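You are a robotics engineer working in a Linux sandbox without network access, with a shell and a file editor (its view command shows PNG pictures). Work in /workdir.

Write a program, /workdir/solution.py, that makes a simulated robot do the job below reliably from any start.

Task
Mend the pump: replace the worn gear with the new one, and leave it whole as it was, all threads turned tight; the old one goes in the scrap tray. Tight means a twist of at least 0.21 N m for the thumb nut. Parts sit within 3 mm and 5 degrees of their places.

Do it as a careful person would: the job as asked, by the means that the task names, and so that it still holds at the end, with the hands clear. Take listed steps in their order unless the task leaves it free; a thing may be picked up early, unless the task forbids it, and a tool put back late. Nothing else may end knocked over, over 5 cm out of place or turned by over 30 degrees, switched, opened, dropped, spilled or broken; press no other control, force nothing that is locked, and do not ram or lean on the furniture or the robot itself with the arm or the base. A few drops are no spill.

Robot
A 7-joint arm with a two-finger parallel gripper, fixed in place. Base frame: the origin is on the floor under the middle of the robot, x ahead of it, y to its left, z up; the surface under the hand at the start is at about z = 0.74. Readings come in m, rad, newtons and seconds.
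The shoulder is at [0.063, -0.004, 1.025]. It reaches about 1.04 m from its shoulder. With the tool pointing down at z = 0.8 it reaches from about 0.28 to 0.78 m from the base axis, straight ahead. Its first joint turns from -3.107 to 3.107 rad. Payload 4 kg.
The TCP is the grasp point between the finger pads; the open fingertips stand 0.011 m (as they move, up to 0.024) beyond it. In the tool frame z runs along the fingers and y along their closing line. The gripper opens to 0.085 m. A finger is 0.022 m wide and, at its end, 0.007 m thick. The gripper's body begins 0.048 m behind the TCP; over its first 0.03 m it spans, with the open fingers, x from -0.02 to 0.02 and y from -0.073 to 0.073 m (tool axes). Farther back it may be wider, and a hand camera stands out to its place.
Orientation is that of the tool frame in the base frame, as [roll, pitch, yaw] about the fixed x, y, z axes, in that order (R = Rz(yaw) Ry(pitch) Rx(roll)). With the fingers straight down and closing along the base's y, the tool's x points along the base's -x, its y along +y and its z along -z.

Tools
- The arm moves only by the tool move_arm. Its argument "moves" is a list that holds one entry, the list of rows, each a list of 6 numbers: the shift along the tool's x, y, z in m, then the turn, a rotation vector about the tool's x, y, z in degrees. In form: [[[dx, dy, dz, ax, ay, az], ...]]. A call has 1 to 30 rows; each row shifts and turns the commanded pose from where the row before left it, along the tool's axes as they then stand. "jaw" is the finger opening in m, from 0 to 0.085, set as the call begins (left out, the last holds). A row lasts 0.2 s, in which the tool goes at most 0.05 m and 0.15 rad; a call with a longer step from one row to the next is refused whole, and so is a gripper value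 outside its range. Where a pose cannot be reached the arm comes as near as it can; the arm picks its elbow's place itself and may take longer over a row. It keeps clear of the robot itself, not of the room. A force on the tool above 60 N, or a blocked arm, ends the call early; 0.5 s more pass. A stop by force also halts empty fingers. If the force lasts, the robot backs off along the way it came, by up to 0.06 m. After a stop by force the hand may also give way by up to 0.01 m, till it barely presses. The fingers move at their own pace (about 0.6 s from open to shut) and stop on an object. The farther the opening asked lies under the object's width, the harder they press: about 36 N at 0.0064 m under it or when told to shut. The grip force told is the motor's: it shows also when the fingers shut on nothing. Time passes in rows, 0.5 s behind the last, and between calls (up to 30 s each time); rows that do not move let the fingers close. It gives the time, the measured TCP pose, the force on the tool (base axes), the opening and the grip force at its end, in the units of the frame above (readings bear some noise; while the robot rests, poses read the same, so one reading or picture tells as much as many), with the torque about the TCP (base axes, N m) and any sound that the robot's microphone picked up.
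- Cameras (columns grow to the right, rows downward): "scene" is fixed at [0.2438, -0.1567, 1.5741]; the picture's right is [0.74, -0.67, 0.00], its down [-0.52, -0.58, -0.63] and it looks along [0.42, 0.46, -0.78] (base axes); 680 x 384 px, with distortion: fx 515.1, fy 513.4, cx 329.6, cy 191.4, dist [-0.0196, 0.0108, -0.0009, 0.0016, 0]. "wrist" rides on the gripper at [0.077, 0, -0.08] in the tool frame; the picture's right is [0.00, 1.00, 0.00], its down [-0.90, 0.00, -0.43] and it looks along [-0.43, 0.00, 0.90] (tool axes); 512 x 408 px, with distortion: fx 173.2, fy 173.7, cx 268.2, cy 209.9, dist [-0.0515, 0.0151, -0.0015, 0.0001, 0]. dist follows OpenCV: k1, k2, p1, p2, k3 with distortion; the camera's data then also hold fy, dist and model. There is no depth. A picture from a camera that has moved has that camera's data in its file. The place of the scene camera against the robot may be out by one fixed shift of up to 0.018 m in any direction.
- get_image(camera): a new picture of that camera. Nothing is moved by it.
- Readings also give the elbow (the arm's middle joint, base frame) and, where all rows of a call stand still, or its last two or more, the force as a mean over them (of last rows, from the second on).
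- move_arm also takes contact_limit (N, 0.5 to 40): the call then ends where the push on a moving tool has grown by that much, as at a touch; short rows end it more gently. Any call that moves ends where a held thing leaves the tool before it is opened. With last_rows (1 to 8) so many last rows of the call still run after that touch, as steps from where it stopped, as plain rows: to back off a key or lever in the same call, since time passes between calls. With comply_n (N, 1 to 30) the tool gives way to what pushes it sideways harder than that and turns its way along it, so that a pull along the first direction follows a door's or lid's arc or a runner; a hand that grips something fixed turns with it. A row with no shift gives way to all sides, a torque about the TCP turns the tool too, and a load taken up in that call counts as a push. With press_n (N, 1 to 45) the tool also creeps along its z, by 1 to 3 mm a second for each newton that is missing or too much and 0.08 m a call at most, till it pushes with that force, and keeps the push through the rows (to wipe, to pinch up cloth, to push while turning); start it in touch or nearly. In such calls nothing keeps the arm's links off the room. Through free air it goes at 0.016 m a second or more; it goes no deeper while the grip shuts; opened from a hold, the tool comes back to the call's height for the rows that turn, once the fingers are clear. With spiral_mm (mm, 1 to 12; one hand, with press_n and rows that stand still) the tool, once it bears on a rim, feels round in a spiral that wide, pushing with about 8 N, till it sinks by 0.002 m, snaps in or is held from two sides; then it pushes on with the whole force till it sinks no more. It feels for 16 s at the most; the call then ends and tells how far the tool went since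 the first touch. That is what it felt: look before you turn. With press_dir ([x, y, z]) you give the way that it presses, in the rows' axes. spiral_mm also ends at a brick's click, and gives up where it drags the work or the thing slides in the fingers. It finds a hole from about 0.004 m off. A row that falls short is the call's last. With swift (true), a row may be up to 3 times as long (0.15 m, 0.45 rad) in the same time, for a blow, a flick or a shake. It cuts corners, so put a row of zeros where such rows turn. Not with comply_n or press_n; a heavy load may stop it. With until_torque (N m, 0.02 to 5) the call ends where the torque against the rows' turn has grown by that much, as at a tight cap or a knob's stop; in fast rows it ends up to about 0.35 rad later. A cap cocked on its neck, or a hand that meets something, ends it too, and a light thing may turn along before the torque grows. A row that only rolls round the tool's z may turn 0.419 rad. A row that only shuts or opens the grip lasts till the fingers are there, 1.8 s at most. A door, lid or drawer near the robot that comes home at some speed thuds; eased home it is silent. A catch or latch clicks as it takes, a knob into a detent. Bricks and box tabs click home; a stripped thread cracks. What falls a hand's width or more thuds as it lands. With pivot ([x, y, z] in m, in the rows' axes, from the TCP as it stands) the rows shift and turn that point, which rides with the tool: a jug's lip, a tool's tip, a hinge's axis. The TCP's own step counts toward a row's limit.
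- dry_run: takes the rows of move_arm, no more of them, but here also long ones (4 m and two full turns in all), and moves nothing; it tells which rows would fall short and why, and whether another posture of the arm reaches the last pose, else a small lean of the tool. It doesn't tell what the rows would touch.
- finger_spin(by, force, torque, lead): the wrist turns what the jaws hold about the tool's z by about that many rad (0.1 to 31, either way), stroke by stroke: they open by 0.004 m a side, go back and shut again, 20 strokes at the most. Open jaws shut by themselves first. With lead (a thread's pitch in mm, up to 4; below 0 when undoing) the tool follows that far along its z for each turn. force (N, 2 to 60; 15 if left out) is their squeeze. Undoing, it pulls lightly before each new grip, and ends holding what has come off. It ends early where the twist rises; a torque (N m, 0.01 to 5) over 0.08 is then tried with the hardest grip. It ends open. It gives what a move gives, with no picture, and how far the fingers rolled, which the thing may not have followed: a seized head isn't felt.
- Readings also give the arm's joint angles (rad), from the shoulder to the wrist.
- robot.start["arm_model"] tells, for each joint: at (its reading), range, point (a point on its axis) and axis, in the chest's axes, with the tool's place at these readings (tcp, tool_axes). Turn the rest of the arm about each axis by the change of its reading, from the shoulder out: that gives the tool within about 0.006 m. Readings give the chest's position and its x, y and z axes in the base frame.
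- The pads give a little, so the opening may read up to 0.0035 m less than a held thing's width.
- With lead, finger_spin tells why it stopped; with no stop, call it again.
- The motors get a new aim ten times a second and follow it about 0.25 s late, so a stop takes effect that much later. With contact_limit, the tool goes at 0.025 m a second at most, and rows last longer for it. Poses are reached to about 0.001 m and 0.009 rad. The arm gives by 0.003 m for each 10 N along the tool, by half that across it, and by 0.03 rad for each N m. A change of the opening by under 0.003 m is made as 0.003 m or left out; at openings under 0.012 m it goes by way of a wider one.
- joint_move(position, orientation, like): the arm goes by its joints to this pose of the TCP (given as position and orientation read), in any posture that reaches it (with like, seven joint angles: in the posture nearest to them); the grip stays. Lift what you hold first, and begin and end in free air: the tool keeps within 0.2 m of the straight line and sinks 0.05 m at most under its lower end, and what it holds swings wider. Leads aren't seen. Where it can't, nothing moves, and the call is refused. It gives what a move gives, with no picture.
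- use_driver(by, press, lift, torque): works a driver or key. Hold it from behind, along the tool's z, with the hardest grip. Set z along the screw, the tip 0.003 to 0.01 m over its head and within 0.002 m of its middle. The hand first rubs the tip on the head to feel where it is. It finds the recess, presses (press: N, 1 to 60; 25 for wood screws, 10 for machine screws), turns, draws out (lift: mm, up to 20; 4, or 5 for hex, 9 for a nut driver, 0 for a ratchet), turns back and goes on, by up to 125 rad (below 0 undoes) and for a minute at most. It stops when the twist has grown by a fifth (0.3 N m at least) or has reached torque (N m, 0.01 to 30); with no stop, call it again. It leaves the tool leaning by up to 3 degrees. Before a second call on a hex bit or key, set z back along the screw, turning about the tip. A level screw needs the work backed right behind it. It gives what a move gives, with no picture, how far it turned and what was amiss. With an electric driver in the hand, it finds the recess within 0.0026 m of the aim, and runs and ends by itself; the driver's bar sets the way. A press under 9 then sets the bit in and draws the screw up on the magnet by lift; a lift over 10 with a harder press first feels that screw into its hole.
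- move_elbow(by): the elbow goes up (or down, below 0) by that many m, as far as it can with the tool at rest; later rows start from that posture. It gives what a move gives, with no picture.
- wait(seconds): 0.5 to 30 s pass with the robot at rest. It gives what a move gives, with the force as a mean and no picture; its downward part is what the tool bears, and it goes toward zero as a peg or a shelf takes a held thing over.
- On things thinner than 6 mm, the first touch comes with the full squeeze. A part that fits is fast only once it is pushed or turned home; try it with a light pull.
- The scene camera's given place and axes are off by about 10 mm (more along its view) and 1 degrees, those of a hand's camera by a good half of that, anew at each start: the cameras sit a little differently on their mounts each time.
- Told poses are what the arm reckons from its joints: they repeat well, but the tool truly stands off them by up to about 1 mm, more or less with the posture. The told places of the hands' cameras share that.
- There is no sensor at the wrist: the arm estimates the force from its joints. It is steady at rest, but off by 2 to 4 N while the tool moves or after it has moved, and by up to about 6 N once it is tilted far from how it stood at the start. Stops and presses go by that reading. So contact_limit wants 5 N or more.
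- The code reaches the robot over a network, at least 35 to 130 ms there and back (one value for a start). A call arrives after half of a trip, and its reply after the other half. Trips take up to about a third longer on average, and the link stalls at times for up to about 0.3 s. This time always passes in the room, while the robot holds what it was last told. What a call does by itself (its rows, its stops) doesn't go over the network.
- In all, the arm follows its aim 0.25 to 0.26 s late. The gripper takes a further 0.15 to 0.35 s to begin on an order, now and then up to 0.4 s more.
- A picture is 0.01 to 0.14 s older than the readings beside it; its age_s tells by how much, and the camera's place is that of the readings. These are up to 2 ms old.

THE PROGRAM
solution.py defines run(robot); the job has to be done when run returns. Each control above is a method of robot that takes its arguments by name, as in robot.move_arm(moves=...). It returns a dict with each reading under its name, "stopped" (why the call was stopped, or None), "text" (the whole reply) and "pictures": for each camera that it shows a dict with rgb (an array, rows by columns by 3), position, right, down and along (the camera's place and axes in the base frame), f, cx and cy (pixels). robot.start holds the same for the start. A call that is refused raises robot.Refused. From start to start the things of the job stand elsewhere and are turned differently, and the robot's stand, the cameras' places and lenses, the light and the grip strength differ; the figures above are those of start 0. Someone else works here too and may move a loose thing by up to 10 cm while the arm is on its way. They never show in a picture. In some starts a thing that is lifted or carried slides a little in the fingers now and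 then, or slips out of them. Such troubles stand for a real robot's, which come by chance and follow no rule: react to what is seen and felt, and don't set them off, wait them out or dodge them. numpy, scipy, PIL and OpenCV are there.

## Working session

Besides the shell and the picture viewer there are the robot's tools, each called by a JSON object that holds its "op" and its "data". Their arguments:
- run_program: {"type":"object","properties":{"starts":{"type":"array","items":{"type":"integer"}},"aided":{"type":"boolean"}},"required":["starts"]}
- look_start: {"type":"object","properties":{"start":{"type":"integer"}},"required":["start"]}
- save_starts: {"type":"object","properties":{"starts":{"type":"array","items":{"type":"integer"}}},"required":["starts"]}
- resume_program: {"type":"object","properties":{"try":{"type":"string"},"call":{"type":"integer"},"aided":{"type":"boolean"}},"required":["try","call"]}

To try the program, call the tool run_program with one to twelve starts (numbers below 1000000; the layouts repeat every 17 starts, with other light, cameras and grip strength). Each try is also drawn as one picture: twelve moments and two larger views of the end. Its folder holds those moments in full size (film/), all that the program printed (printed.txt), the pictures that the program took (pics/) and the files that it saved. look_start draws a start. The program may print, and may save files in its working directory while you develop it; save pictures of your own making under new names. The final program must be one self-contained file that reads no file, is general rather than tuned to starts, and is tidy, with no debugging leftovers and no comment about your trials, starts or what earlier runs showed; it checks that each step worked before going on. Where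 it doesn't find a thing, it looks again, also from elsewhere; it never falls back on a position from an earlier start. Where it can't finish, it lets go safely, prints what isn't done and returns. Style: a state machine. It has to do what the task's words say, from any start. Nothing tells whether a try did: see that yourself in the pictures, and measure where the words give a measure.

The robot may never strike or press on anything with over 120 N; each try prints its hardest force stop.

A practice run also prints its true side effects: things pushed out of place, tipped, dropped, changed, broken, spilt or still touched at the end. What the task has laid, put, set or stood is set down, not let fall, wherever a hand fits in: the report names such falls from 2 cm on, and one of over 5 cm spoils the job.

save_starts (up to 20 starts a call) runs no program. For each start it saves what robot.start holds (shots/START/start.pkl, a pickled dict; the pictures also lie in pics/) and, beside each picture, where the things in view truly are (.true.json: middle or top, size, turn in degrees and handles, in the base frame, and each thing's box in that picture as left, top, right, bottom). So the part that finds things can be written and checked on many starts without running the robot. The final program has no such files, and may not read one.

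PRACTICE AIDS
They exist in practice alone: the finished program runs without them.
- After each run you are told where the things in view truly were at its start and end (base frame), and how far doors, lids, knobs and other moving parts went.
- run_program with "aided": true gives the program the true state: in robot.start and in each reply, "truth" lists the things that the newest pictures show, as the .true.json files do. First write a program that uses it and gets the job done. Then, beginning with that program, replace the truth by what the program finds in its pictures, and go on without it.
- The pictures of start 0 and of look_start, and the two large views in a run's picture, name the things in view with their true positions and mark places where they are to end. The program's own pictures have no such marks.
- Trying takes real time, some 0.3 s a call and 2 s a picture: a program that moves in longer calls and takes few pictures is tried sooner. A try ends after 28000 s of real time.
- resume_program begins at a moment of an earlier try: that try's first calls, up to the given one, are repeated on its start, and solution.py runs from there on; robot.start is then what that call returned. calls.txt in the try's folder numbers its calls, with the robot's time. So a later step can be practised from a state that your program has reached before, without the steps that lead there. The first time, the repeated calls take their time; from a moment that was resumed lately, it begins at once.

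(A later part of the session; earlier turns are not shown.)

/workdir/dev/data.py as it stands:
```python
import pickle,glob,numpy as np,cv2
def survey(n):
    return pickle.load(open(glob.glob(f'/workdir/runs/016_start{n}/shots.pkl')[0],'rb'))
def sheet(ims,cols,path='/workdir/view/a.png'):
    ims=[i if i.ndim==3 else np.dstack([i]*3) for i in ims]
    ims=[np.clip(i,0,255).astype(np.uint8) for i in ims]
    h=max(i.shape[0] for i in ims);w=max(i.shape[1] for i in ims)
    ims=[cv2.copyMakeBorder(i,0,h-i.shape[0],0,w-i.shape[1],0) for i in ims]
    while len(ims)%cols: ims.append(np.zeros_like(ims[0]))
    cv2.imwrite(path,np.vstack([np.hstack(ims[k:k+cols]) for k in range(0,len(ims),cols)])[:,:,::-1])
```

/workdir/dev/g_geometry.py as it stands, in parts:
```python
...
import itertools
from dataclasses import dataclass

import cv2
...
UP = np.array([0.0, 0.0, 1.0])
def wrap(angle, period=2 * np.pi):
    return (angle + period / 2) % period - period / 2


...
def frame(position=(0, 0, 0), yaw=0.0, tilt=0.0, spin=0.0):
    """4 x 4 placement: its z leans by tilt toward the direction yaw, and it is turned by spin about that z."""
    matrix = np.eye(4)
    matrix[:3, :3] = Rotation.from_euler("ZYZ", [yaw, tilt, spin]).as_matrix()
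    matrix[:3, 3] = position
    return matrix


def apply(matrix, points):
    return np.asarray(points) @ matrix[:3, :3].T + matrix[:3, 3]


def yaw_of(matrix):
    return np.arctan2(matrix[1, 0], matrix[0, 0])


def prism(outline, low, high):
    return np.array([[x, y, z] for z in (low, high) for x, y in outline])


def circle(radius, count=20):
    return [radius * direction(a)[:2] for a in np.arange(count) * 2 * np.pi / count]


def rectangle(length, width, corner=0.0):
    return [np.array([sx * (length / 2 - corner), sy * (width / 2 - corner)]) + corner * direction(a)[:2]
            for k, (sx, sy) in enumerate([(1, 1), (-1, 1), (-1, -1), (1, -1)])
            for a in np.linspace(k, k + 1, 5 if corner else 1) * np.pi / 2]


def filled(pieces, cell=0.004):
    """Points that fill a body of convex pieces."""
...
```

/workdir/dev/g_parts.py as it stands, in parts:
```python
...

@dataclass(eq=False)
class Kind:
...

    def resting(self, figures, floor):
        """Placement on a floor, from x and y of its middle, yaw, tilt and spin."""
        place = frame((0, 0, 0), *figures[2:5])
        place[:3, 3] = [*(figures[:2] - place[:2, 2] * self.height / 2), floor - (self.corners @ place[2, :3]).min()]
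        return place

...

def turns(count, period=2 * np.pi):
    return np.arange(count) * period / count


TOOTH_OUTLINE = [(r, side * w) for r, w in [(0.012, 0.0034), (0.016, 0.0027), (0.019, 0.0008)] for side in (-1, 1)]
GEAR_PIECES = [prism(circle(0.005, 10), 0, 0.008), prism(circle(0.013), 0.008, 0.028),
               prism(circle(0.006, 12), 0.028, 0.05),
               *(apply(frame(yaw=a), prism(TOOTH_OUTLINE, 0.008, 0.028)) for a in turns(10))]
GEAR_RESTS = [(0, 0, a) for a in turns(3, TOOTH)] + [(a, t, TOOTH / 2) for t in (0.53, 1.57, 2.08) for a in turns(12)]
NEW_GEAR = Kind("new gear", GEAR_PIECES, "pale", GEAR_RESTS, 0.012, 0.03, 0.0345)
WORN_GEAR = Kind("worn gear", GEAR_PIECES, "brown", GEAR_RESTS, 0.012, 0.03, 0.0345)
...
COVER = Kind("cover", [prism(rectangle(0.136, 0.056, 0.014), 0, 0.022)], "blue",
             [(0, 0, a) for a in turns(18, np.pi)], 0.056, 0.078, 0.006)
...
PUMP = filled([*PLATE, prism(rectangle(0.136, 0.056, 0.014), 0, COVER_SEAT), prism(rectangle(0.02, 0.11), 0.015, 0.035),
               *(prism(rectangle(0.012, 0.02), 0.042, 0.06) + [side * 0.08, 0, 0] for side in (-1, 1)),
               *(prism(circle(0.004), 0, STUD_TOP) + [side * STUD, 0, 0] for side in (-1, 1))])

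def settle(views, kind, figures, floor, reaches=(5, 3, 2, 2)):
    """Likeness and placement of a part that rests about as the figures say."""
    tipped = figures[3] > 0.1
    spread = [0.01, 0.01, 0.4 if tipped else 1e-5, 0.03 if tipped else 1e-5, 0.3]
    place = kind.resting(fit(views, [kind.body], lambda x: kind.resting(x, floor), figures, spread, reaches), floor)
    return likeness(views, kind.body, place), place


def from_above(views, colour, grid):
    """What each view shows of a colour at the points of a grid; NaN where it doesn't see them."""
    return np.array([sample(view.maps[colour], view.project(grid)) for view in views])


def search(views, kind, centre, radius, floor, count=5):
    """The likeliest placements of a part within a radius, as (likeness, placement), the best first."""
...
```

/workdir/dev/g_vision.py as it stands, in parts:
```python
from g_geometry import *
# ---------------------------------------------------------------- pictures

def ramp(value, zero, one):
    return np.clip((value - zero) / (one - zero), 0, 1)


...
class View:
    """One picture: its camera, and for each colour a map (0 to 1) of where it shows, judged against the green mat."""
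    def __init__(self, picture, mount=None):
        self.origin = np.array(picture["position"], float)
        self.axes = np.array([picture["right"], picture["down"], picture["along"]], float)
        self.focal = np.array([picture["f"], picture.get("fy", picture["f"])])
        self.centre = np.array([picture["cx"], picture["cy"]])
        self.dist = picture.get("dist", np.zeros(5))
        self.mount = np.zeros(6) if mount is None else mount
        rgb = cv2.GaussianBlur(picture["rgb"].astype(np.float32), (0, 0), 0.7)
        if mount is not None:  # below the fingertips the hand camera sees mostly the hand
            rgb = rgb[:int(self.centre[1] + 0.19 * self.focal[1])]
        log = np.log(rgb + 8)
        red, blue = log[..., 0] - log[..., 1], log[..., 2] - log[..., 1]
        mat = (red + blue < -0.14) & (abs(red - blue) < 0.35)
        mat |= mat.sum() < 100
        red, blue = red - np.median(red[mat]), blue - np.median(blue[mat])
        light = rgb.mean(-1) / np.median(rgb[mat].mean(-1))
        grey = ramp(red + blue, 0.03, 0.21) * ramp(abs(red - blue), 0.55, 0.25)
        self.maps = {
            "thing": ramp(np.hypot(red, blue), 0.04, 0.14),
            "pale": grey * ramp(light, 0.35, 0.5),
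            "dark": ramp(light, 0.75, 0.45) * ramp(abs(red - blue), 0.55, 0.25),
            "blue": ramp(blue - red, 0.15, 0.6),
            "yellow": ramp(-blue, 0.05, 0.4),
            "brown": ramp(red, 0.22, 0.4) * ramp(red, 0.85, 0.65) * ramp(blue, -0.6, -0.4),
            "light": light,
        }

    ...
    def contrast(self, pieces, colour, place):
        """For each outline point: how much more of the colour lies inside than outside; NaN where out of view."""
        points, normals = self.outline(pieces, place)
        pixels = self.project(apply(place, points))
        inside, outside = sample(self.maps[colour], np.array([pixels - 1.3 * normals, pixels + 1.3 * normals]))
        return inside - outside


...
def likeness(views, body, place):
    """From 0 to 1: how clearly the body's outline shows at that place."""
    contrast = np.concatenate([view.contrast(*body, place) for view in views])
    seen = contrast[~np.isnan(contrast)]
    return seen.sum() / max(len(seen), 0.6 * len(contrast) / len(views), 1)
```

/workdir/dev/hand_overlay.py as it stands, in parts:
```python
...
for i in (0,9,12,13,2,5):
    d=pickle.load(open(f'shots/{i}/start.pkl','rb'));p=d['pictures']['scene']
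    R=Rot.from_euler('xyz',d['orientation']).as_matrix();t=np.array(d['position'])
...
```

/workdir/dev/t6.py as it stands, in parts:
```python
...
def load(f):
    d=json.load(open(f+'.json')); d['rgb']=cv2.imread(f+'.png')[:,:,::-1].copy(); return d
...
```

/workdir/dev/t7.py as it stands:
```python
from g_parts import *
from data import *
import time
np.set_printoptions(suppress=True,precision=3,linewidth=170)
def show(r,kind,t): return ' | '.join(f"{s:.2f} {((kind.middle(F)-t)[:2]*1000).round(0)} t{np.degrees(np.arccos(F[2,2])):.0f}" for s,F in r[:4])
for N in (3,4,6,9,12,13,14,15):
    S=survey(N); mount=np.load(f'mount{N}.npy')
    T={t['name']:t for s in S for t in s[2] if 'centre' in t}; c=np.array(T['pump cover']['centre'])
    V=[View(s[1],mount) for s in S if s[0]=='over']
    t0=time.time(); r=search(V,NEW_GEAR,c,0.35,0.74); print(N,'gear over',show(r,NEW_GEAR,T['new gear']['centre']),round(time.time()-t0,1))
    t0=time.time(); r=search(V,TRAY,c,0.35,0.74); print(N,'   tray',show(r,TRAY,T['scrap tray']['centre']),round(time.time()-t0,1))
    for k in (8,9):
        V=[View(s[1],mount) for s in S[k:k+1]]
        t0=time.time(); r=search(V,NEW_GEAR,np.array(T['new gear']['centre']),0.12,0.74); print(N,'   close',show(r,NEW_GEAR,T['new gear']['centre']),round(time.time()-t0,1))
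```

```bash
cd /workdir/dev; python3 - <<'EOF'
s=open('g_vision.py').read()
s=s.replace("    seen = contrast[~np.isnan(contrast)]\n","    seen = np.clip(contrast[~np.isnan(contrast)] / 0.35, -1, 1)\n")
open('g_vision.py','w').write(s)
EOF
sed -i 's/np.arccos(F\[2,2\])/np.arccos(min(1,F[2,2]))/; s/r\[:4\]/r[:3]/' t7.py; python3 t7.py | grep -v tray
cat > t8.py <<'EOF'
from g_parts import *
import pickle,glob,json,time
np.set_printoptions(suppress=True,precision=3,linewidth=170)
for f in sorted(glob.glob('../shots/*/start.pkl'),key=lambda f:int(f.split('/')[2])):
    s=pickle.load(open(f,'rb')); T={}
    for g in glob.glob(f.replace('start.pkl','pics/*.true.json')):
        d=json.load(open(g)); d=d if isinstance(d,list) else d.get('things',d)
        T.update({t['name']:t for t in d if 'centre' in t})
    t0=time.time()
    r=search([View(s['pictures']['scene'])],COVER,np.zeros(3),0.85,0.786)
    print(f.split('/')[2],' | '.join(f"{s:.2f} {((F[:3,3]-T['pump cover']['centre'])[:2]*1000).round(0)} {np.degrees(yaw_of(F)):.0f}" for s,F in r[:3]),round(time.time()-t0,1))
EOF
python3 t8.py
```

```text
3 gear over 0.86 [-0. -0.] t31 | 0.49 [-39. 315.] t120 | 0.46 [-40.  65.] t119 8.0
3    close 0.90 [-0. -0.] t31 | 0.55 [-45.  41.] t90 | 0.43 [ -40. -100.] t119 2.5
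3    close 0.77 [ 1. -1.] t30 | 0.45 [ -40. -103.] t90 | 0.36 [-39. -18.] t90 2.5
4 gear over 0.70 [-1. -0.] t0 | 0.48 [-108. -364.] t30 | 0.43 [-103.   43.] t120 7.5
4    close 0.76 [-0. -0.] t29 | 0.48 [-89.  51.] t118 | 0.45 [-37. -43.] t90 2.3
4    close 0.96 [-0. -0.] t0 | 0.70 [-114.   67.] t31 | 0.45 [-46.  37.] t119 3.1
6 gear over 0.89 [-0. -0.] t0 | 0.50 [  48. -325.] t30 | 0.44 [  52. -168.] t119 8.1
6    close 0.98 [-3. -0.] t30 | 0.48 [ 52. -72.] t31 | 0.44 [45. 75.] t90 3.1
6    close 0.99 [ 0. -0.] t0 | 0.45 [ 52. -75.] t89 | 0.41 [50.  6.] t90 3.0
9 gear over 0.98 [0. 0.] t0 | 0.48 [-125. -289.] t30 | 0.45 [ 87. -28.] t119 7.6
9    close 0.98 [0. 0.] t0 | 0.45 [-52. 109.] t88 | 0.43 [100. -44.] t90 3.0
9    close 0.99 [0. 1.] t0 | 0.45 [-57.  63.] t90 | 0.42 [-66. -40.] t89 3.2
12 gear over 0.91 [-1. -1.] t0 | 0.51 [-180. -111.] t30 | 0.46 [ 236. -164.] t90 6.1
12    close 0.98 [-1. -1.] t0 | 0.47 [-30. -99.] t90 1.2
12    close 0.97 [-1. -1.] t0 | 0.54 [  66. -110.] t30 | 0.46 [ -31. -106.] t90 1.8
13 gear over 0.82 [0. 0.] t30 | 0.59 [320. 320.] t119 | 0.49 [  38. -128.] t30 6.7
13    close 0.83 [0. 0.] t30 | 0.55 [ 44. 120.] t90 | 0.52 [  32. -122.] t32 2.5
13    close 0.87 [1. 0.] t29 | 0.50 [  39. -112.] t90 | 0.43 [36. 17.] t30 2.7
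14 gear over 0.96 [ 1. -2.] t91 | 0.50 [ -66. -150.] t90 | 0.47 [-59.  -5.] t120 7.6
14    close 0.94 [ 0. -2.] t91 | 0.54 [70. 28.] t90 | 0.52 [-7. 85.] t31 2.9
14    close 0.88 [ 0. -2.] t91 | 0.65 [-3. 84.] t30 | 0.63 [-48.  76.] t90 2.9
15 gear over 0.93 [-1. -0.] t0 | 0.53 [ 229. -143.] t90 | 0.44 [  38. -172.] t90 8.1
15    close 0.95 [0. 0.] t0 | 0.50 [46. 90.] t90 | 0.45 [ 44. -66.] t31 2.5
15    close 0.93 [-0.  0.] t0 | 0.54 [104. -47.] t90 | 0.48 [ 43. -69.] t88 2.4
0 0.89 [-6.  4.] 89 | 0.89 [-7.  5.] 89 0.8
1 0.72 [ 13. -20.] 90 | 0.31 [165.  15.] 79 | 0.15 [110. -22.] 100 0.8
2 0.81 [8. 4.] 90 | 0.30 [232. -27.] 81 0.8
3 0.82 [10. 15.] 93 | 0.81 [10. 15.] 93 0.6
4 0.84 [-13.  -0.] 90 0.6
5 0.83 [-7. -7.] 91 | 0.20 [155.   4.] 106 0.8
6 0.94 [-18. -10.] 90 | 0.55 [-17. -29.] 91 | 0.31 [166.  -1.] 66 0.6
7 0.86 [ 5. -2.] 89 0.6
8 0.90 [1. 3.] 90 | 0.55 [ 1. -5.] 90 | 0.20 [224. -28.] 52 0.8
9 0.70 [-16.  21.] 90 0.5
10 0.84 [14.  8.] 90 0.6
11 0.93 [ -7. -25.] 89 | 0.93 [ -7. -25.] 89 | 0.26 [188. -88.] 82 0.7
12 0.84 [ 1. -2.] -1 0.5
13 0.96 [15. 36.] 90 | 0.62 [15. 46.] 89 0.6
14 0.93 [ 49. -30.] 92 | 0.93 [ 49. -30.] 92 | 0.44 [48.  4.] 92 0.7
15 0.94 [6. 9.] 91 | 0.30 [242. -78.] 70 0.7
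16 0.88 [44. 30.] 89 0.6
17 0.83 [27.  3.] 91 | 0.31 [197. -18.] 74 0.6
18 0.92 [ 1. 16.] 90 | 0.92 [ 1. 16.] 90 0.7
19 0.93 [-21. -11.] 90 | 0.28 [207. -48.] 82 0.6
20 0.88 [17.  3.] 90 0.5
29 0.93 [-15. -35.] 2 | 0.93 [-15. -35.] 2 0.6
30 0.89 [ -9. -15.] 89 | 0.27 [184. -43.] 82 0.8
31 0.88 [-3.  5.] 90 | 0.33 [148. -50.] 76 0.6
48 0.86 [-12.  -2.] 89 | 0.23 [126. -53.] 91 0.6
65 0.77 [-9.  6.] 91 | 0.30 [138. -43.] 76 0.6
1003 0.90 [11. -4.] 91 | 0.25 [169. -24.] 95 0.7
5014 0.92 [ 20. -12.] 90 0.6
77777 0.99 [ 8. 29.] 90 | 0.93 [ 8. 32.] 91 0.6
```

```bash
cd /workdir; sed -n '/^def run/,$p' runs/014_start0/solution.py | cut -c1-200 | head -50; grep -v "^    " runs/014_start0/printed.txt | cut -c1-250 | head -14; sed -n '/^def run/,$p' runs/012_start0/solution.py | cut -c1-200 | head -40;  grep -v "^    T" runs/012_start0/printed.txt | cut -c1-280 | tail -12
```

```text
def run(robot):
    a=Arm(robot)
    a.jaw(0.04)
    a.go([0.61,0.196,0.84])
    a.rows(rl(-0.9))
    for k in range(3):
        a.jaw(0)
        r=a.rows(rl(5.2,0.00125*5.2/6.283),until_torque=0.3)
        a.look(names=['nut'])
        if r['stopped']: break
        a.rows([Z,Z,Z]+rl(-5.2),jaw=0.04)
    for k in range(2):
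        a.spin(by=12,lead=1.25,torque=0.3,force=30)
        a.look(names=['nut','cover'])
    a.jaw(0)
    for k in range(8):
        a.rows(rl(0.04)+[Z,Z])
    a.look(names=['nut','cover'])
    a.jaw(0.04,3)
jaw 0.04 [52] q7=0.431 t=491.8 p=[0.6092, 0.1953, 0.8329] o=[-3.135, 0.0, 1.049] F=[-0.6, 0.7, -0.7] M=[-0.04, -0.06, 0.03] w=0.0399 g=0.1 st=None
go [0.61  0.196 0.84 ] {} -> [53] q7=0.435 t=492.5 p=[0.6105, 0.1962, 0.8404] o=[-3.135, 0.0, 1.049] F=[-0.4, -0.9, -0.9] M=[0.24, 0.03, 0.04] w=0.0399 g=0.0 st=None
rows 3 [0.61  0.196 0.84 ] {} -> [53] q7=1.007 t=493.7 p=[0.6103, 0.1961, 0.8399] o=[-3.138, -0.007, 1.949] F=[-1.9, -0.7, -0.3] M=[0.07, -0.15, 0.08] w=0.0399 g=0.1 st=None
jaw 0 [54] q7=1.005 t=494.8 p=[0.6102, 0.196, 0.8396] o=[-3.136, -0.007, 1.948] F=[-2.4, -1.2, -0.1] M=[0.1, -0.14, 0.07] w=0.0273 g=35.3 st=None
rows 13 [0.61  0.196 0.839] {'until_torque': 0.3} -> [59] q7=-2.876 t=499.6 p=[0.6102, 0.1963, 0.8384] o=[3.138, -0.002, 3.035] F=[-0.7, -0.6, 1.3] M=[0.22, -0.01, 0.01] w=0.0269 g=35.7 st=None
rows 16 [0.61  0.196 0.839] {'jaw': 0.04} -> [66] q7=1.016 t=505.5 p=[0.6105, 0.196, 0.8383] o=[-3.14, -0.004, 1.952] F=[0.5, 0.9, 0.6] M=[-0.13, 0.13, 0.07] w=0.0395 g=0.1 st=None
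jaw 0 [67] q7=1.016 t=506.7 p=[0.61, 0.1959, 0.8386] o=[-3.138, -0.005, 1.953] F=[1.0, 0.8, 0.7] M=[-0.16, 0.29, 0.06] w=0.0273 g=36.1 st=None
rows 13 [0.61   0.196  0.8379] {'until_torque': 0.3} -> [73] q7=-2.862 t=511.4 p=[0.6106, 0.1963, 0.8377] o=[3.138, -0.001, 3.033] F=[-2.2, -2.8, -1.1] M=[0.56, -0.25, -0.11] w=0.0273 g=36.3 st=None
rows 16 [0.61   0.196  0.8379] {'jaw': 0.04} -> [78] q7=1.035 t=517.2 p=[0.6102, 0.1958, 0.8379] o=[-3.14, -0.006, 1.955] F=[-1.7, -1.8, 0.6] M=[0.31, -0.2, 0.05] w=0.0399 g=0.0 st=None
jaw 0 [79] q7=1.035 t=518.4 p=[0.6103, 0.1956, 0.8376] o=[-3.14, -0.004, 1.953] F=[-0.7, -1.4, 1.0] M=[0.28, -0.14, 0.07] w=0.0273 g=36.0 st=None
rows 13 [0.61   0.196  0.8369] {'until_torque': 0.3} -> [86] q7=-2.864 t=523.4 p=[0.6108, 0.1961, 0.8365] o=[3.137, -0.002, 3.032] F=[0.6, 1.3, 0.4] M=[0.2, -0.25, 0.03] w=0.0273 g=35.8 st=None
rows 16 [0.61   0.196  0.8369] {'jaw': 0.04} -> [91] q7=1.035 t=529.2 p=[0.6103, 0.1959, 0.8369] o=[-3.138, -0.006, 1.955] F=[0.5, -0.9, 0.5] M=[0.22, 0.13, 0.0] w=0.0399 g=0.2 st=None
spin {'by': 12, 'lead': 1.25, 'torque': 0.3, 'force': 30} [182] q7=-0.714 t=585.7 p=[0.6102, 0.1964, 0.8343] o=[-3.14, 0.021, -0.328] F=[-0.4, -0.6, 0.2] M=[0.09, -0.07, 0.0] w=0.0409 g=0.0 st=the twist at the wrist rose to the torque asked for
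spin {'by': 12, 'lead': 1.25, 'torque': 0.3, 'force': 30} [206] q7=-0.787 t=598.3 p=[0.6104, 0.1964, 0.8343] o=[-3.141, 0.021, -0.417] F=[-1.2, -1.2, 1.0] M=[0.14, -0.11, 0.04] w=0.0409 g=0.0 st=the twist at the wrist rose to the torque asked for
def run(robot):
    a=Arm(robot)
    a.jaw(0.03)
    a.go([0.61,0.2335,0.87])
    a.look(names=['cover'])
    a.go([0.5,0.2505,0.87],down(90),jaw=0.08)
    a.look(names=['cover'])
    a.go([0.5,0.2505,0.80],still=1)
    c=T(a.look(names=['cover']),'pump cover')[0]
    x,y=c['centre'][:2]
    a.go([x,y,0.80],down(c['yaw']+180),still=1)
    a.look(names=['cover'])
    a.go([x,y,0.767],still=1)
    a.jaw(0)
    a.go([x,y,0.865])
    a.go([0.612,0.2515,0.865],down(90),still=2)
    a.look(names=['cover'])
    a.go([0.612,0.2515,0.808],contact_limit=6,step=0.004)
    a.look(names=['cover','gasket'])
    if a.p[2]>0.816:
        a.rows([Z]*5,press_n=10,spiral_mm=4)
        a.look(names=['cover','gasket'])
    if a.p[2]>0.816:
        a.go([a.p[0],a.p[1],0.808],contact_limit=8,step=0.004)
        a.look(names=['cover','gasket'])
    if a.p[2]>0.816: return
    a.jaw(0.075)
    a.go([0.61,0.25,0.87],down(90))
    a.go([0.501,0.149,0.87],jaw=0.045)
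    a.go([0.501,0.149,0.80],still=1)
    c=min(T(a.look(names=['nut']),'thumb nut'),key=lambda t:t['centre'][1])
    x,y=c['centre'][:2]
    a.go([x,y,0.80],still=1)
    a.go([x,y,0.767],still=1)
    a.jaw(0)
    a.go([x,y,0.865])
    a.go([0.612,0.197,0.86],still=1)
    a.go([0.612,0.197,0.835],contact_limit=6,step=0.002)
    a.look(names=['nut'])
    a.rows([Z]*5,press_n=6,spiral_mm=4)
    | mean force: [-2.02, -0.54, 0.66]
go [0.461 0.242 0.865] {} -> [11] q7=-2.053 t=425.9 p=[0.4606, 0.242, 0.8654] o=[-3.141, 0.0, -1.585] F=[-0.8, -0.6, -3.4] M=[0.06, -0.1, 0.01] w=0.056 g=36.1 st=None
go [0.612  0.2515 0.865 ] {} -> [12] q7=-1.948 t=427.7 p=[0.6111, 0.2514, 0.8649] o=[3.138, -0.002, -1.574] F=[-1.5, 0.4, -1.9] M=[-0.11, -0.12, 0.08] w=0.056 g=35.7 st=None
    | mean force: [-0.73, 0.03, -1.54]
go [0.612  0.2515 0.808 ] {'contact_limit': 6} -> [16] q7=-1.943 t=430.4 p=[0.6108, 0.2512, 0.8329] o=[3.138, -0.002, -1.574] F=[-0.9, -1.1, 0.2] M=[0.04, 0.14, 0.07] w=0.056 g=36.3 st=stopped in row 10: the force on the tool changed by as much as was asked; the commanded pose no
    | stopped in row 10: the force on the tool changed by as much as was asked; the commanded pose now lies on the row's line, as far along as the tool got
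rows 5 [0.6108 0.2512 0.8329] {'press_n': 10, 'spiral_mm': 4} -> [22] q7=-1.937 t=433.2 p=[0.6101, 0.2512, 0.8162] o=[3.14, -0.002, -1.571] F=[-1.7, 0.5, -1.1] M=[-0.01, -0.18, 0.12] w=0.056 g=35.7 st=stopped in row 5: it sank and bears again, or is held from two sides; the comma
    | mean force: [-2.69, -0.94, 3.87]
    | the tool went since the first touch: [-0.0006, 0.0004, -0.0159]
    | stopped in row 5: it sank and bears again, or is held from two sides; the commanded pose is now the measured one
go [0.6101 0.2512 0.808 ] {'contact_limit': 8} -> [25] q7=-1.937 t=434.5 p=[0.6103, 0.2513, 0.8162] o=[3.14, -0.002, -1.571] F=[-1.4, -0.4, -0.9] M=[0.11, -0.16, 0.13] w=0.056 g=35.5 st=stopped in row 3: the force on the tool changed by as much as was asked; the commanded pose no
    | stopped in row 3: the force on the tool changed by as much as was asked; the commanded pose now lies on the row's line, as far along as the tool got
```

```bash
cd /workdir/dev; python3 - <<'EOF'
s=open('g_vision.py').read()
s=s.replace('''"dark": ramp(light, 0.75, 0.45) * ramp(abs(red - blue), 0.55, 0.25),''','''"dark": grey * ramp(light, 0.95, 0.65),''')
s=s.replace('''    seen = np.clip(contrast[~np.isnan(contrast)] / 0.35, -1, 1)
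    return seen.sum() / max(len(seen), 0.6 * len(contrast) / len(views), 1)''','''    seen = contrast[~np.isnan(contrast)]
    return (seen + np.clip(seen / 0.35, -1, 1)).sum() / 2 / max(len(seen), 0.6 * len(contrast) / len(views), 1)''')
open('g_vision.py','w').write(s)
s=open('g_geometry.py').read()
s=s.replace("from dataclasses import dataclass\n","from collections import Counter, namedtuple\nfrom enum import Enum, auto\n")
s=s.replace('''def yaw_of(matrix):''','''def turns(count, period=2 * np.pi):
    return np.arange(count) * period / count


def yaw_of(matrix):''')
s=s.replace("for a in np.arange(count) * 2 * np.pi / count]","for a in turns(count)]")
open('g_geometry.py','w').write(s)
s=open('g_parts.py').read()
a=s.index('@dataclass'); b=s.index('    def resting')
s=s[:a]+'''# A way to hold a part: its width there, the opening on the way in, and how far over its foot the fingertips stay.
Grip = namedtuple("Grip", "width opening tips")


class Kind:
    """A kind of part. Its origin is the middle of its foot; rests are the (yaw, tilt, spin) in which it can lie."""

    def __init__(self, name, pieces, colour, rests, grips=()):
        self.name, self.pieces, self.colour, self.rests, self.grips = name, pieces, colour, rests, grips
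        self.body = pieces, colour
        self.corners = np.concatenate(pieces)
        self.solid = filled(pieces)
        self.height = self.corners[:, 2].max()

'''+s[b:]
s=s.replace('''def turns(count, period=2 * np.pi):
    return np.arange(count) * period / count


''','')
a=s.index('NEW_GEAR ='); b=s.index('PLATE =')
s=s[:a]+'''GEAR_GRIPS = [Grip(0.012, 0.03, 0.0345), Grip(0.036, 0.056, 0.007)]  # by the shaft, by the teeth
NEW_GEAR = Kind("new gear", GEAR_PIECES, "pale", GEAR_RESTS, GEAR_GRIPS)
WORN_GEAR = Kind("worn gear", GEAR_PIECES, "brown", GEAR_RESTS, GEAR_GRIPS)
NUT = Kind("thumb nut", [prism(circle(0.0135), 0, 0.019)], "dark",
           [(0, 0, 0)] + [(a, 1.57, 0) for a in turns(6, np.pi)], [Grip(0.0275, 0.044, 0.0035)])
COVER = Kind("cover", [prism(rectangle(0.136, 0.056, 0.014), 0, 0.022)], "blue",
             [(0, 0, a) for a in turns(18, np.pi)], [Grip(0.056, 0.078, 0.006)])
TRAY_FLOOR = 0.004
TRAY = Kind("scrap tray", [prism(rectangle(0.13, 0.09, 0.008), 0, 0.001),
                           *(prism(rectangle(0.122, 0.004), 0, 0.025) + [0, y, 0] for y in (-0.043, 0.043)),
                           *(prism(rectangle(0.004, 0.082), 0, 0.025) + [x, 0, 0] for x in (-0.063, 0.063))],
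            "yellow", [(0, 0, a) for a in turns(12, np.pi)])
'''+s[b:]
s=s.replace('''def settle(views''','''class Part:
    """One part: where it was last known to be and, while it is held, how it sits in the tool's frame."""

    def __init__(self, kind, place):
        self.kind, self.place = kind, place
        self.hold = self.grip = None
        self.unscrewed = 0.0

    @property
    def middle(self):
        return self.kind.middle(self.place)


def settle(views''')
open('g_parts.py','w').write(s)
EOF
cat > g_arm.py <<'EOF'
from g_parts import *
# ---------------------------------------------------------------- the arm
# A pose is [x, y, z, heading, lean about x, lean about y]; the heading is the way the tool's x (the camera side) points.


class Setback(Exception):
    """A step did not work out."""


def tool_of(pose):
    tool = frame(pose[:3], pose[3] + np.pi, np.pi)
    tool[:3, :3] = Rotation.from_rotvec([pose[4], pose[5], 0]).as_matrix() @ tool[:3, :3]
    return tool


def pose_of(tool):
    side = np.cross(tool[:3, 2], UP)
    size = np.linalg.norm(side)
    lean = side / max(size, 1e-9) * np.arctan2(size, -tool[2, 2])
    x = Rotation.from_rotvec(-lean).apply(tool[:3, 0])
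    return np.r_[tool[:3, 3], np.arctan2(x[1], x[0]), lean[:2]]


def shifted(pose, shift=0.0, roll=0.0):
    return pose + np.r_[shift * np.ones(3), roll, 0, 0]


def backed(pose, distance):
    return shifted(pose, -distance * tool_of(pose)[:3, 2])


def fingertip(opening):
    """How far the fingertips stand beyond the TCP."""
    return np.sqrt(0.0567 ** 2 - (opening / 2 - 0.0055) ** 2) - 0.032


def hand_spheres(opening):
    """The hand as rows of x, y, z and radius in the tool's frame."""
    tip, pad = fingertip(opening), opening / 2
    finger = [[x, pad + 0.0035, tip - back, 0.0038] for x in (-0.008, 0, 0.008) for back in (0.003, 0.01, 0.018)]
    finger += [[0, pad + 0.008, tip - 0.034, 0.013], [0, pad + 0.014, tip - 0.055, 0.018],
               [0, 0.043 + 0.24 * pad, -0.062, 0.021], [0.065, 0.03, -0.157, 0.026]]
    body = [[0, 0, -0.085, 0.04], [0.084, 0, -0.094, 0.026], [-0.048, 0, -0.112, 0.027]]
    body += [[0, 0, -z, 0.052] for z in (0.125, 0.17, 0.215, 0.26, 0.31)]
    return np.array([*finger, *np.multiply(finger, [1, -1, 1, 1]), *body])


class Arm:
    """Moves to poses in the base frame and keeps track of the commanded one."""

    def __init__(self, robot):
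        self.robot, self.reading = robot, robot.start
        model = robot.start["arm_model"]
        joints = np.array(model["point"])
        self.shoulder = np.array(robot.start["chest position"]) + [*joints[0, :2], joints[1, 2]]
        self.upper, self.fore, self.hand = np.linalg.norm(np.diff([*joints[1:6:2], model["tcp"]], axis=0), axis=1)
        self.span = self.upper + self.fore - 0.013
        self.aim = self.measured()
        self.load = None  # the part in the fingers

    def posture(self, pose):
        """With the elbow up: the wrist's distance from the shoulder, its bend and its roll."""
        x, _, z = tool_of(pose)[:3, :3].T
        out = pose[:3] - self.hand * z - self.shoulder
        reach = np.linalg.norm(out)
        over = UP - out * out[2] / reach ** 2
        angle = np.arccos(np.clip((self.fore ** 2 + reach ** 2 - self.upper ** 2) / (2 * self.fore * reach), -1, 1))
        forearm = np.cos(angle) * out / reach - np.sin(angle) * over / np.linalg.norm(over)
        return reach, np.arccos(forearm @ z), np.arctan2(np.cross(x, forearm) @ z, forearm @ x)

    def unwound(self, pose):
        """The same pose with the heading at which the wrist's roll is within its range."""
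        pose = np.array(pose, float)
        roll = self.posture(pose)[2]
        pose[3] = wrap(pose[3] - roll) + roll
        return pose

    def rolled(self, position, roll):
        """Pose that points straight down with the wrist at that roll."""
        out = position - self.shoulder
        return np.r_[position, np.arctan2(out[1], out[0]) + roll, 0, 0]

    def reaches(self, pose):
        reach, bend, roll = self.posture(pose)
        return 0.3 < reach <= self.span and 0.45 < bend < 1.92 and abs(roll) < 2.7

    def within_reach(self, pose):
        """The pose, leaning back as far as it takes to reach it."""
        pose = np.array(pose, float)
        back = np.cross(UP, self.shoulder - pose[:3])[:2]
        for _ in range(60):
            if self.posture(pose)[0] > self.span:
                pose[4:] += 0.01 * back / np.linalg.norm(back)
        return pose

    def measured(self):
        tool = frame(self.reading["position"])
        tool[:3, :3] = Rotation.from_euler("xyz", self.reading["orientation"]).as_matrix()
        pose = self.unwound(pose_of(tool))
        pose[3] += 2 * np.pi * round((self.reading["joint angles"][6] - self.posture(pose)[2]) / (2 * np.pi))
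        return pose

    @property
    def height(self):
        return self.reading["position"][2]

    def holds(self, grip):
        return -0.004 < self.reading["grip_width"] - grip.width < 0.003

    def call(self, control, **arguments):
        """Run one of the robot's own routines; it leaves the commanded pose at the measured one."""
        self.reading = control(**arguments)
        self.aim = self.measured()
        return self.reading["stopped"] or ""

    def move(self, *poses, step=0.045, bound=False, **options):
        """Go through the poses; bound says that the hand holds on to something fixed. Tells what stopped it."""
        path = [self.aim]
        for pose in poses:
            change = pose - path[-1]
            turn = (abs(change[3]) + np.linalg.norm(change[4:])) / 0.14
            if not change[[0, 1, 4, 5]].any() and abs(change[2]) < 0.003:
                turn = abs(change[3]) / 0.41
            count = int(np.ceil(max(np.linalg.norm(change[:3]) / step, turn, 1)))
            path += list(np.linspace(path[-1], pose, count + 1)[1:])
        rows = [np.linalg.inv(tool_of(a)) @ tool_of(b) for a, b in zip(path, path[1:])]
        rows = [np.r_[row[:3, 3], Rotation.from_matrix(row[:3, :3]).as_rotvec(degrees=True)].round(7).tolist()
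                for row in rows]
        for first in range(0, len(rows), 30):
            self.reading = self.robot.move_arm(moves=[rows[first:first + 30]], **options)
            self.aim = path[min(first + 30, len(rows))]
            miss = self.measured() - self.aim
            astray = np.linalg.norm(miss[:3]) > 0.008 or np.linalg.norm(miss[3:]) > 0.06
            if astray or self.reading["stopped"] or "press_n" in options:
                self.aim = self.aim + miss
                break
            if not bound:
                self.aim = self.aim + 0.6 * miss
        if self.load and self.reading["grip_width"] < self.load.grip.width - 0.006:
            lost, self.load = self.load, None
            lost.place = tool_of(self.aim) @ lost.hold
            raise Setback(f"the {lost.kind.name} slipped out of the fingers")
        return self.reading["stopped"] or ("fell short" if astray else "")

    def jaw(self, opening):
        self.move(self.aim, bound=True, jaw=opening)

    def feel_to(self, pose, force=7):
        """Go gently to the pose or to a touch on the way; tells how far from the pose it ends."""
        self.move(pose, step=0.005, bound=True, contact_limit=force)
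        return np.linalg.norm(self.reading["position"] - pose[:3])

    def elbow_up(self):
        """Leave a posture with the shoulder turned over, in which the first joint soon runs out."""
        if self.reading["joint angles"][1] < 0:
            pose = self.rolled(self.aim[:3] + 0.02 * UP, 1.5)
            self.call(self.robot.joint_move, position=pose[:3].tolist(),
                      orientation=Rotation.from_matrix(tool_of(pose)[:3, :3]).as_euler("xyz").tolist(),
                      like=[float(pose[3] - 1.5), 0.3, 0, 1.45, 0, 1.4, 1.5])
EOF
cat > g_bench.py <<'EOF'
from g_arm import *
# ---------------------------------------------------------------- the bench: what is where, and how to get at it

BITE = 0.007  # how far from their tips the fingers cross a part's axis
APPROACH = 0.045
LEAFLET_SLOPE = 2.7


class Bench:
    """Map of the table, and the choice of grasps, free places and ways that keep clear of what is on it."""

    def __init__(self, arm):
        self.arm = arm
        self.table = 0.74
        self.pump = None  # on the table, x along it and y away from the robot
        self.parts = []
        self.fixed = np.zeros((0, 3))
        self.spots = self.room = None

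    def on_pump(self, along, height, across=0.0):
        return self.pump @ frame((along, across, height))

    def place_pump(self, place):
        yaw = yaw_of(place)
        yaw += np.pi * (place[:3, 1] @ (place[:3, 3] - self.arm.shoulder) < 0)
        self.pump = frame([*place[:2, 3], self.table], yaw)

    def solids(self, without=None):
        return np.concatenate([apply(self.pump, PUMP), *(apply(part.place, part.kind.solid) for part in self.parts
                                                         if part not in (without, self.arm.load))])

    def chart(self, views):
        """Whatever covers the mat is an obstacle: low, or behind the pump the leaflet that leans back."""
        cell = 0.004
        along, across = np.meshgrid(np.arange(-0.5, 0.5, cell), np.arange(-0.42, 0.36, cell), indexing="ij")
        grid = apply(self.pump, np.dstack([along, across, 0 * along]))
        layers = from_above(views, "thing", grid)
        mat = (layers < 0.4).any(0)
        unknown = ~mat & (cKDTree(self.solids()[:, :2]).query(grid[..., :2], distance_upper_bound=0.02)[0] > 0.008)
        tall = ndimage.binary_opening(ndimage.binary_closing(unknown & (across > 0.05)), np.ones((12, 12)))
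        tall = ndimage.binary_dilation(tall)
        low = ndimage.binary_opening(unknown & np.isfinite(layers).any(0))
        rise = np.minimum(tall.cumsum(1) * cell * LEAFLET_SLOPE, 0.27)
        self.fixed = np.concatenate([grid[tall] + rise[tall, None] * UP, grid[low] + 0.02 * UP, grid[low] + 0.01 * UP])
        front = across < -0.09
        self.spots, self.room = grid[front], ndimage.distance_transform_edt(np.pad(mat, 1))[1:-1, 1:-1][front] * cell

    def obstacles(self, without=None):
        return cKDTree(np.concatenate([self.fixed, self.solids(without)]))

    def gaps(self, pose, spheres, obstacles):
        """Distance of each sphere of the hand from the table and from the nearest obstacle."""
        centres = apply(tool_of(pose), spheres[:, :3])
        return np.minimum(obstacles.query(centres, distance_upper_bound=0.1)[0], centres[:, 2] - self.table) - spheres[:, 3]

    def trouble(self, pose, opening, obstacles):
        """Cost of a pose: none if it is roomy and near in heading, infinite if it is out of reach or hits something."""
        if not self.arm.reaches(pose):
            return np.inf
        spheres = hand_spheres(opening)
        gaps = self.gaps(pose, spheres, obstacles)
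        if gaps.min() < 0.001 or self.gaps(backed(pose, APPROACH / 2), spheres, obstacles).min() < 0.001:
            return np.inf
        cramped = np.maximum(0.008 + spheres[:, 3] / 2 - gaps, 0).sum()
        return 30 * cramped + np.linalg.norm(pose[4:]) + 0.08 * abs(pose[3] - self.arm.aim[3])

    def best_grasp(self, part, place):
        """Cost, pose and grip of the best grasp; one along the part's axis is best, as it can be fitted from there."""
        kind, axis = part.kind, place[:3, 2]
        obstacles = self.obstacles(part)
        if kind is COVER:
            ways = itertools.product(turns(2), [0])
        else:
            place = frame(place[:3, 3], np.arctan2(axis[1], axis[0]), np.arccos(min(axis[2], 1)))
            ways = itertools.product(turns(24), np.radians(np.arange(-90, 91, 10)))
        best = np.inf, None, None
        for (turn, slant), grip in itertools.product(ways, kind.grips):
            cost = 3 * (slant != 0) + 3 * (abs(slant) > 0.9) + 7 * kind.grips.index(grip)
            crossing = grip.tips + 0.011 * abs(np.sin(slant)) + BITE * np.cos(slant)
            tool = place @ frame(crossing * UP, turn, np.pi + slant) @ frame((BITE - fingertip(grip.width)) * UP)
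            if cost < best[0] and tool[2, 2] < -0.55:
                pose = self.arm.unwound(pose_of(tool))
                best = min(best, (cost + self.trouble(pose, grip.opening, obstacles), pose, grip), key=lambda b: b[0])
        return best

    def releases(self, part, spot, floor, tilt):
        """Cost, pose and placement for each way to set the held part down at a spot with that tilt."""
        obstacles = self.obstacles()
        closing = np.linalg.inv(part.hold)[:3, 1]
        spin = np.pi / 2 - np.arctan2(closing[1], closing[0])
        for yaw, flip in itertools.product(turns(24), turns(2)):
            place = part.kind.resting(np.r_[spot[:2], yaw, tilt, spin + flip], floor)
            pose = self.arm.unwound(pose_of(place @ np.linalg.inv(part.hold)))
            cost = self.trouble(pose, part.grip.opening, obstacles)
            if cost < np.inf:
                yield cost, pose, place

    def free_spot(self, near, radius):
        """The place nearest to a point, in front of the pump and in easy reach, with the mat bare around it."""
        room = np.minimum(self.room, cKDTree(self.solids()[:, :2]).query(self.spots[:, :2])[0])
        reach = np.linalg.norm(self.spots[:, :2] - self.arm.shoulder[:2], axis=1)
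        cost = np.linalg.norm(self.spots - near, axis=1) + 10 * np.maximum(radius - room, 0)
        return self.spots[(cost + 10 * np.maximum(abs(reach - 0.5) - 0.11, 0)).argmin()]

    def route(self, goal, opening):
        """Poses that lead to the goal as low and as straight as the obstacles allow."""
        arm, obstacles, spheres = self.arm, self.obstacles(), hand_spheres(opening)
        if arm.load:
            spheres = np.r_[spheres, np.pad(apply(arm.load.hold, arm.load.kind.solid[::5]), [(0, 0), (0, 1)])]
        best = -np.inf, None
        for retreat, rise in itertools.product((0, 0.08, 0.16), (0.115, 0.135, 0.16, 0.2, 0.25)):
            first, last = (shifted(pose, max(self.table + rise - pose[2], 0) * UP) for pose in (arm.aim, goal))
            way = [first, *(shifted(pose, -retreat * self.pump[:3, 1]) for pose in (first, last) if retreat), last]
            way = [arm.within_reach(pose) for pose in way]
            gap = min(self.gaps(pose, spheres, obstacles).min()
                      for a, b in zip(way, way[1:]) for pose in np.linspace(a, b, 25))
            if gap > best[0] + 0.002:
                best = gap, [*way, goal]
            if gap > 0.015:
                break
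        return best[1]
EOF
```

```text
(no output)
```

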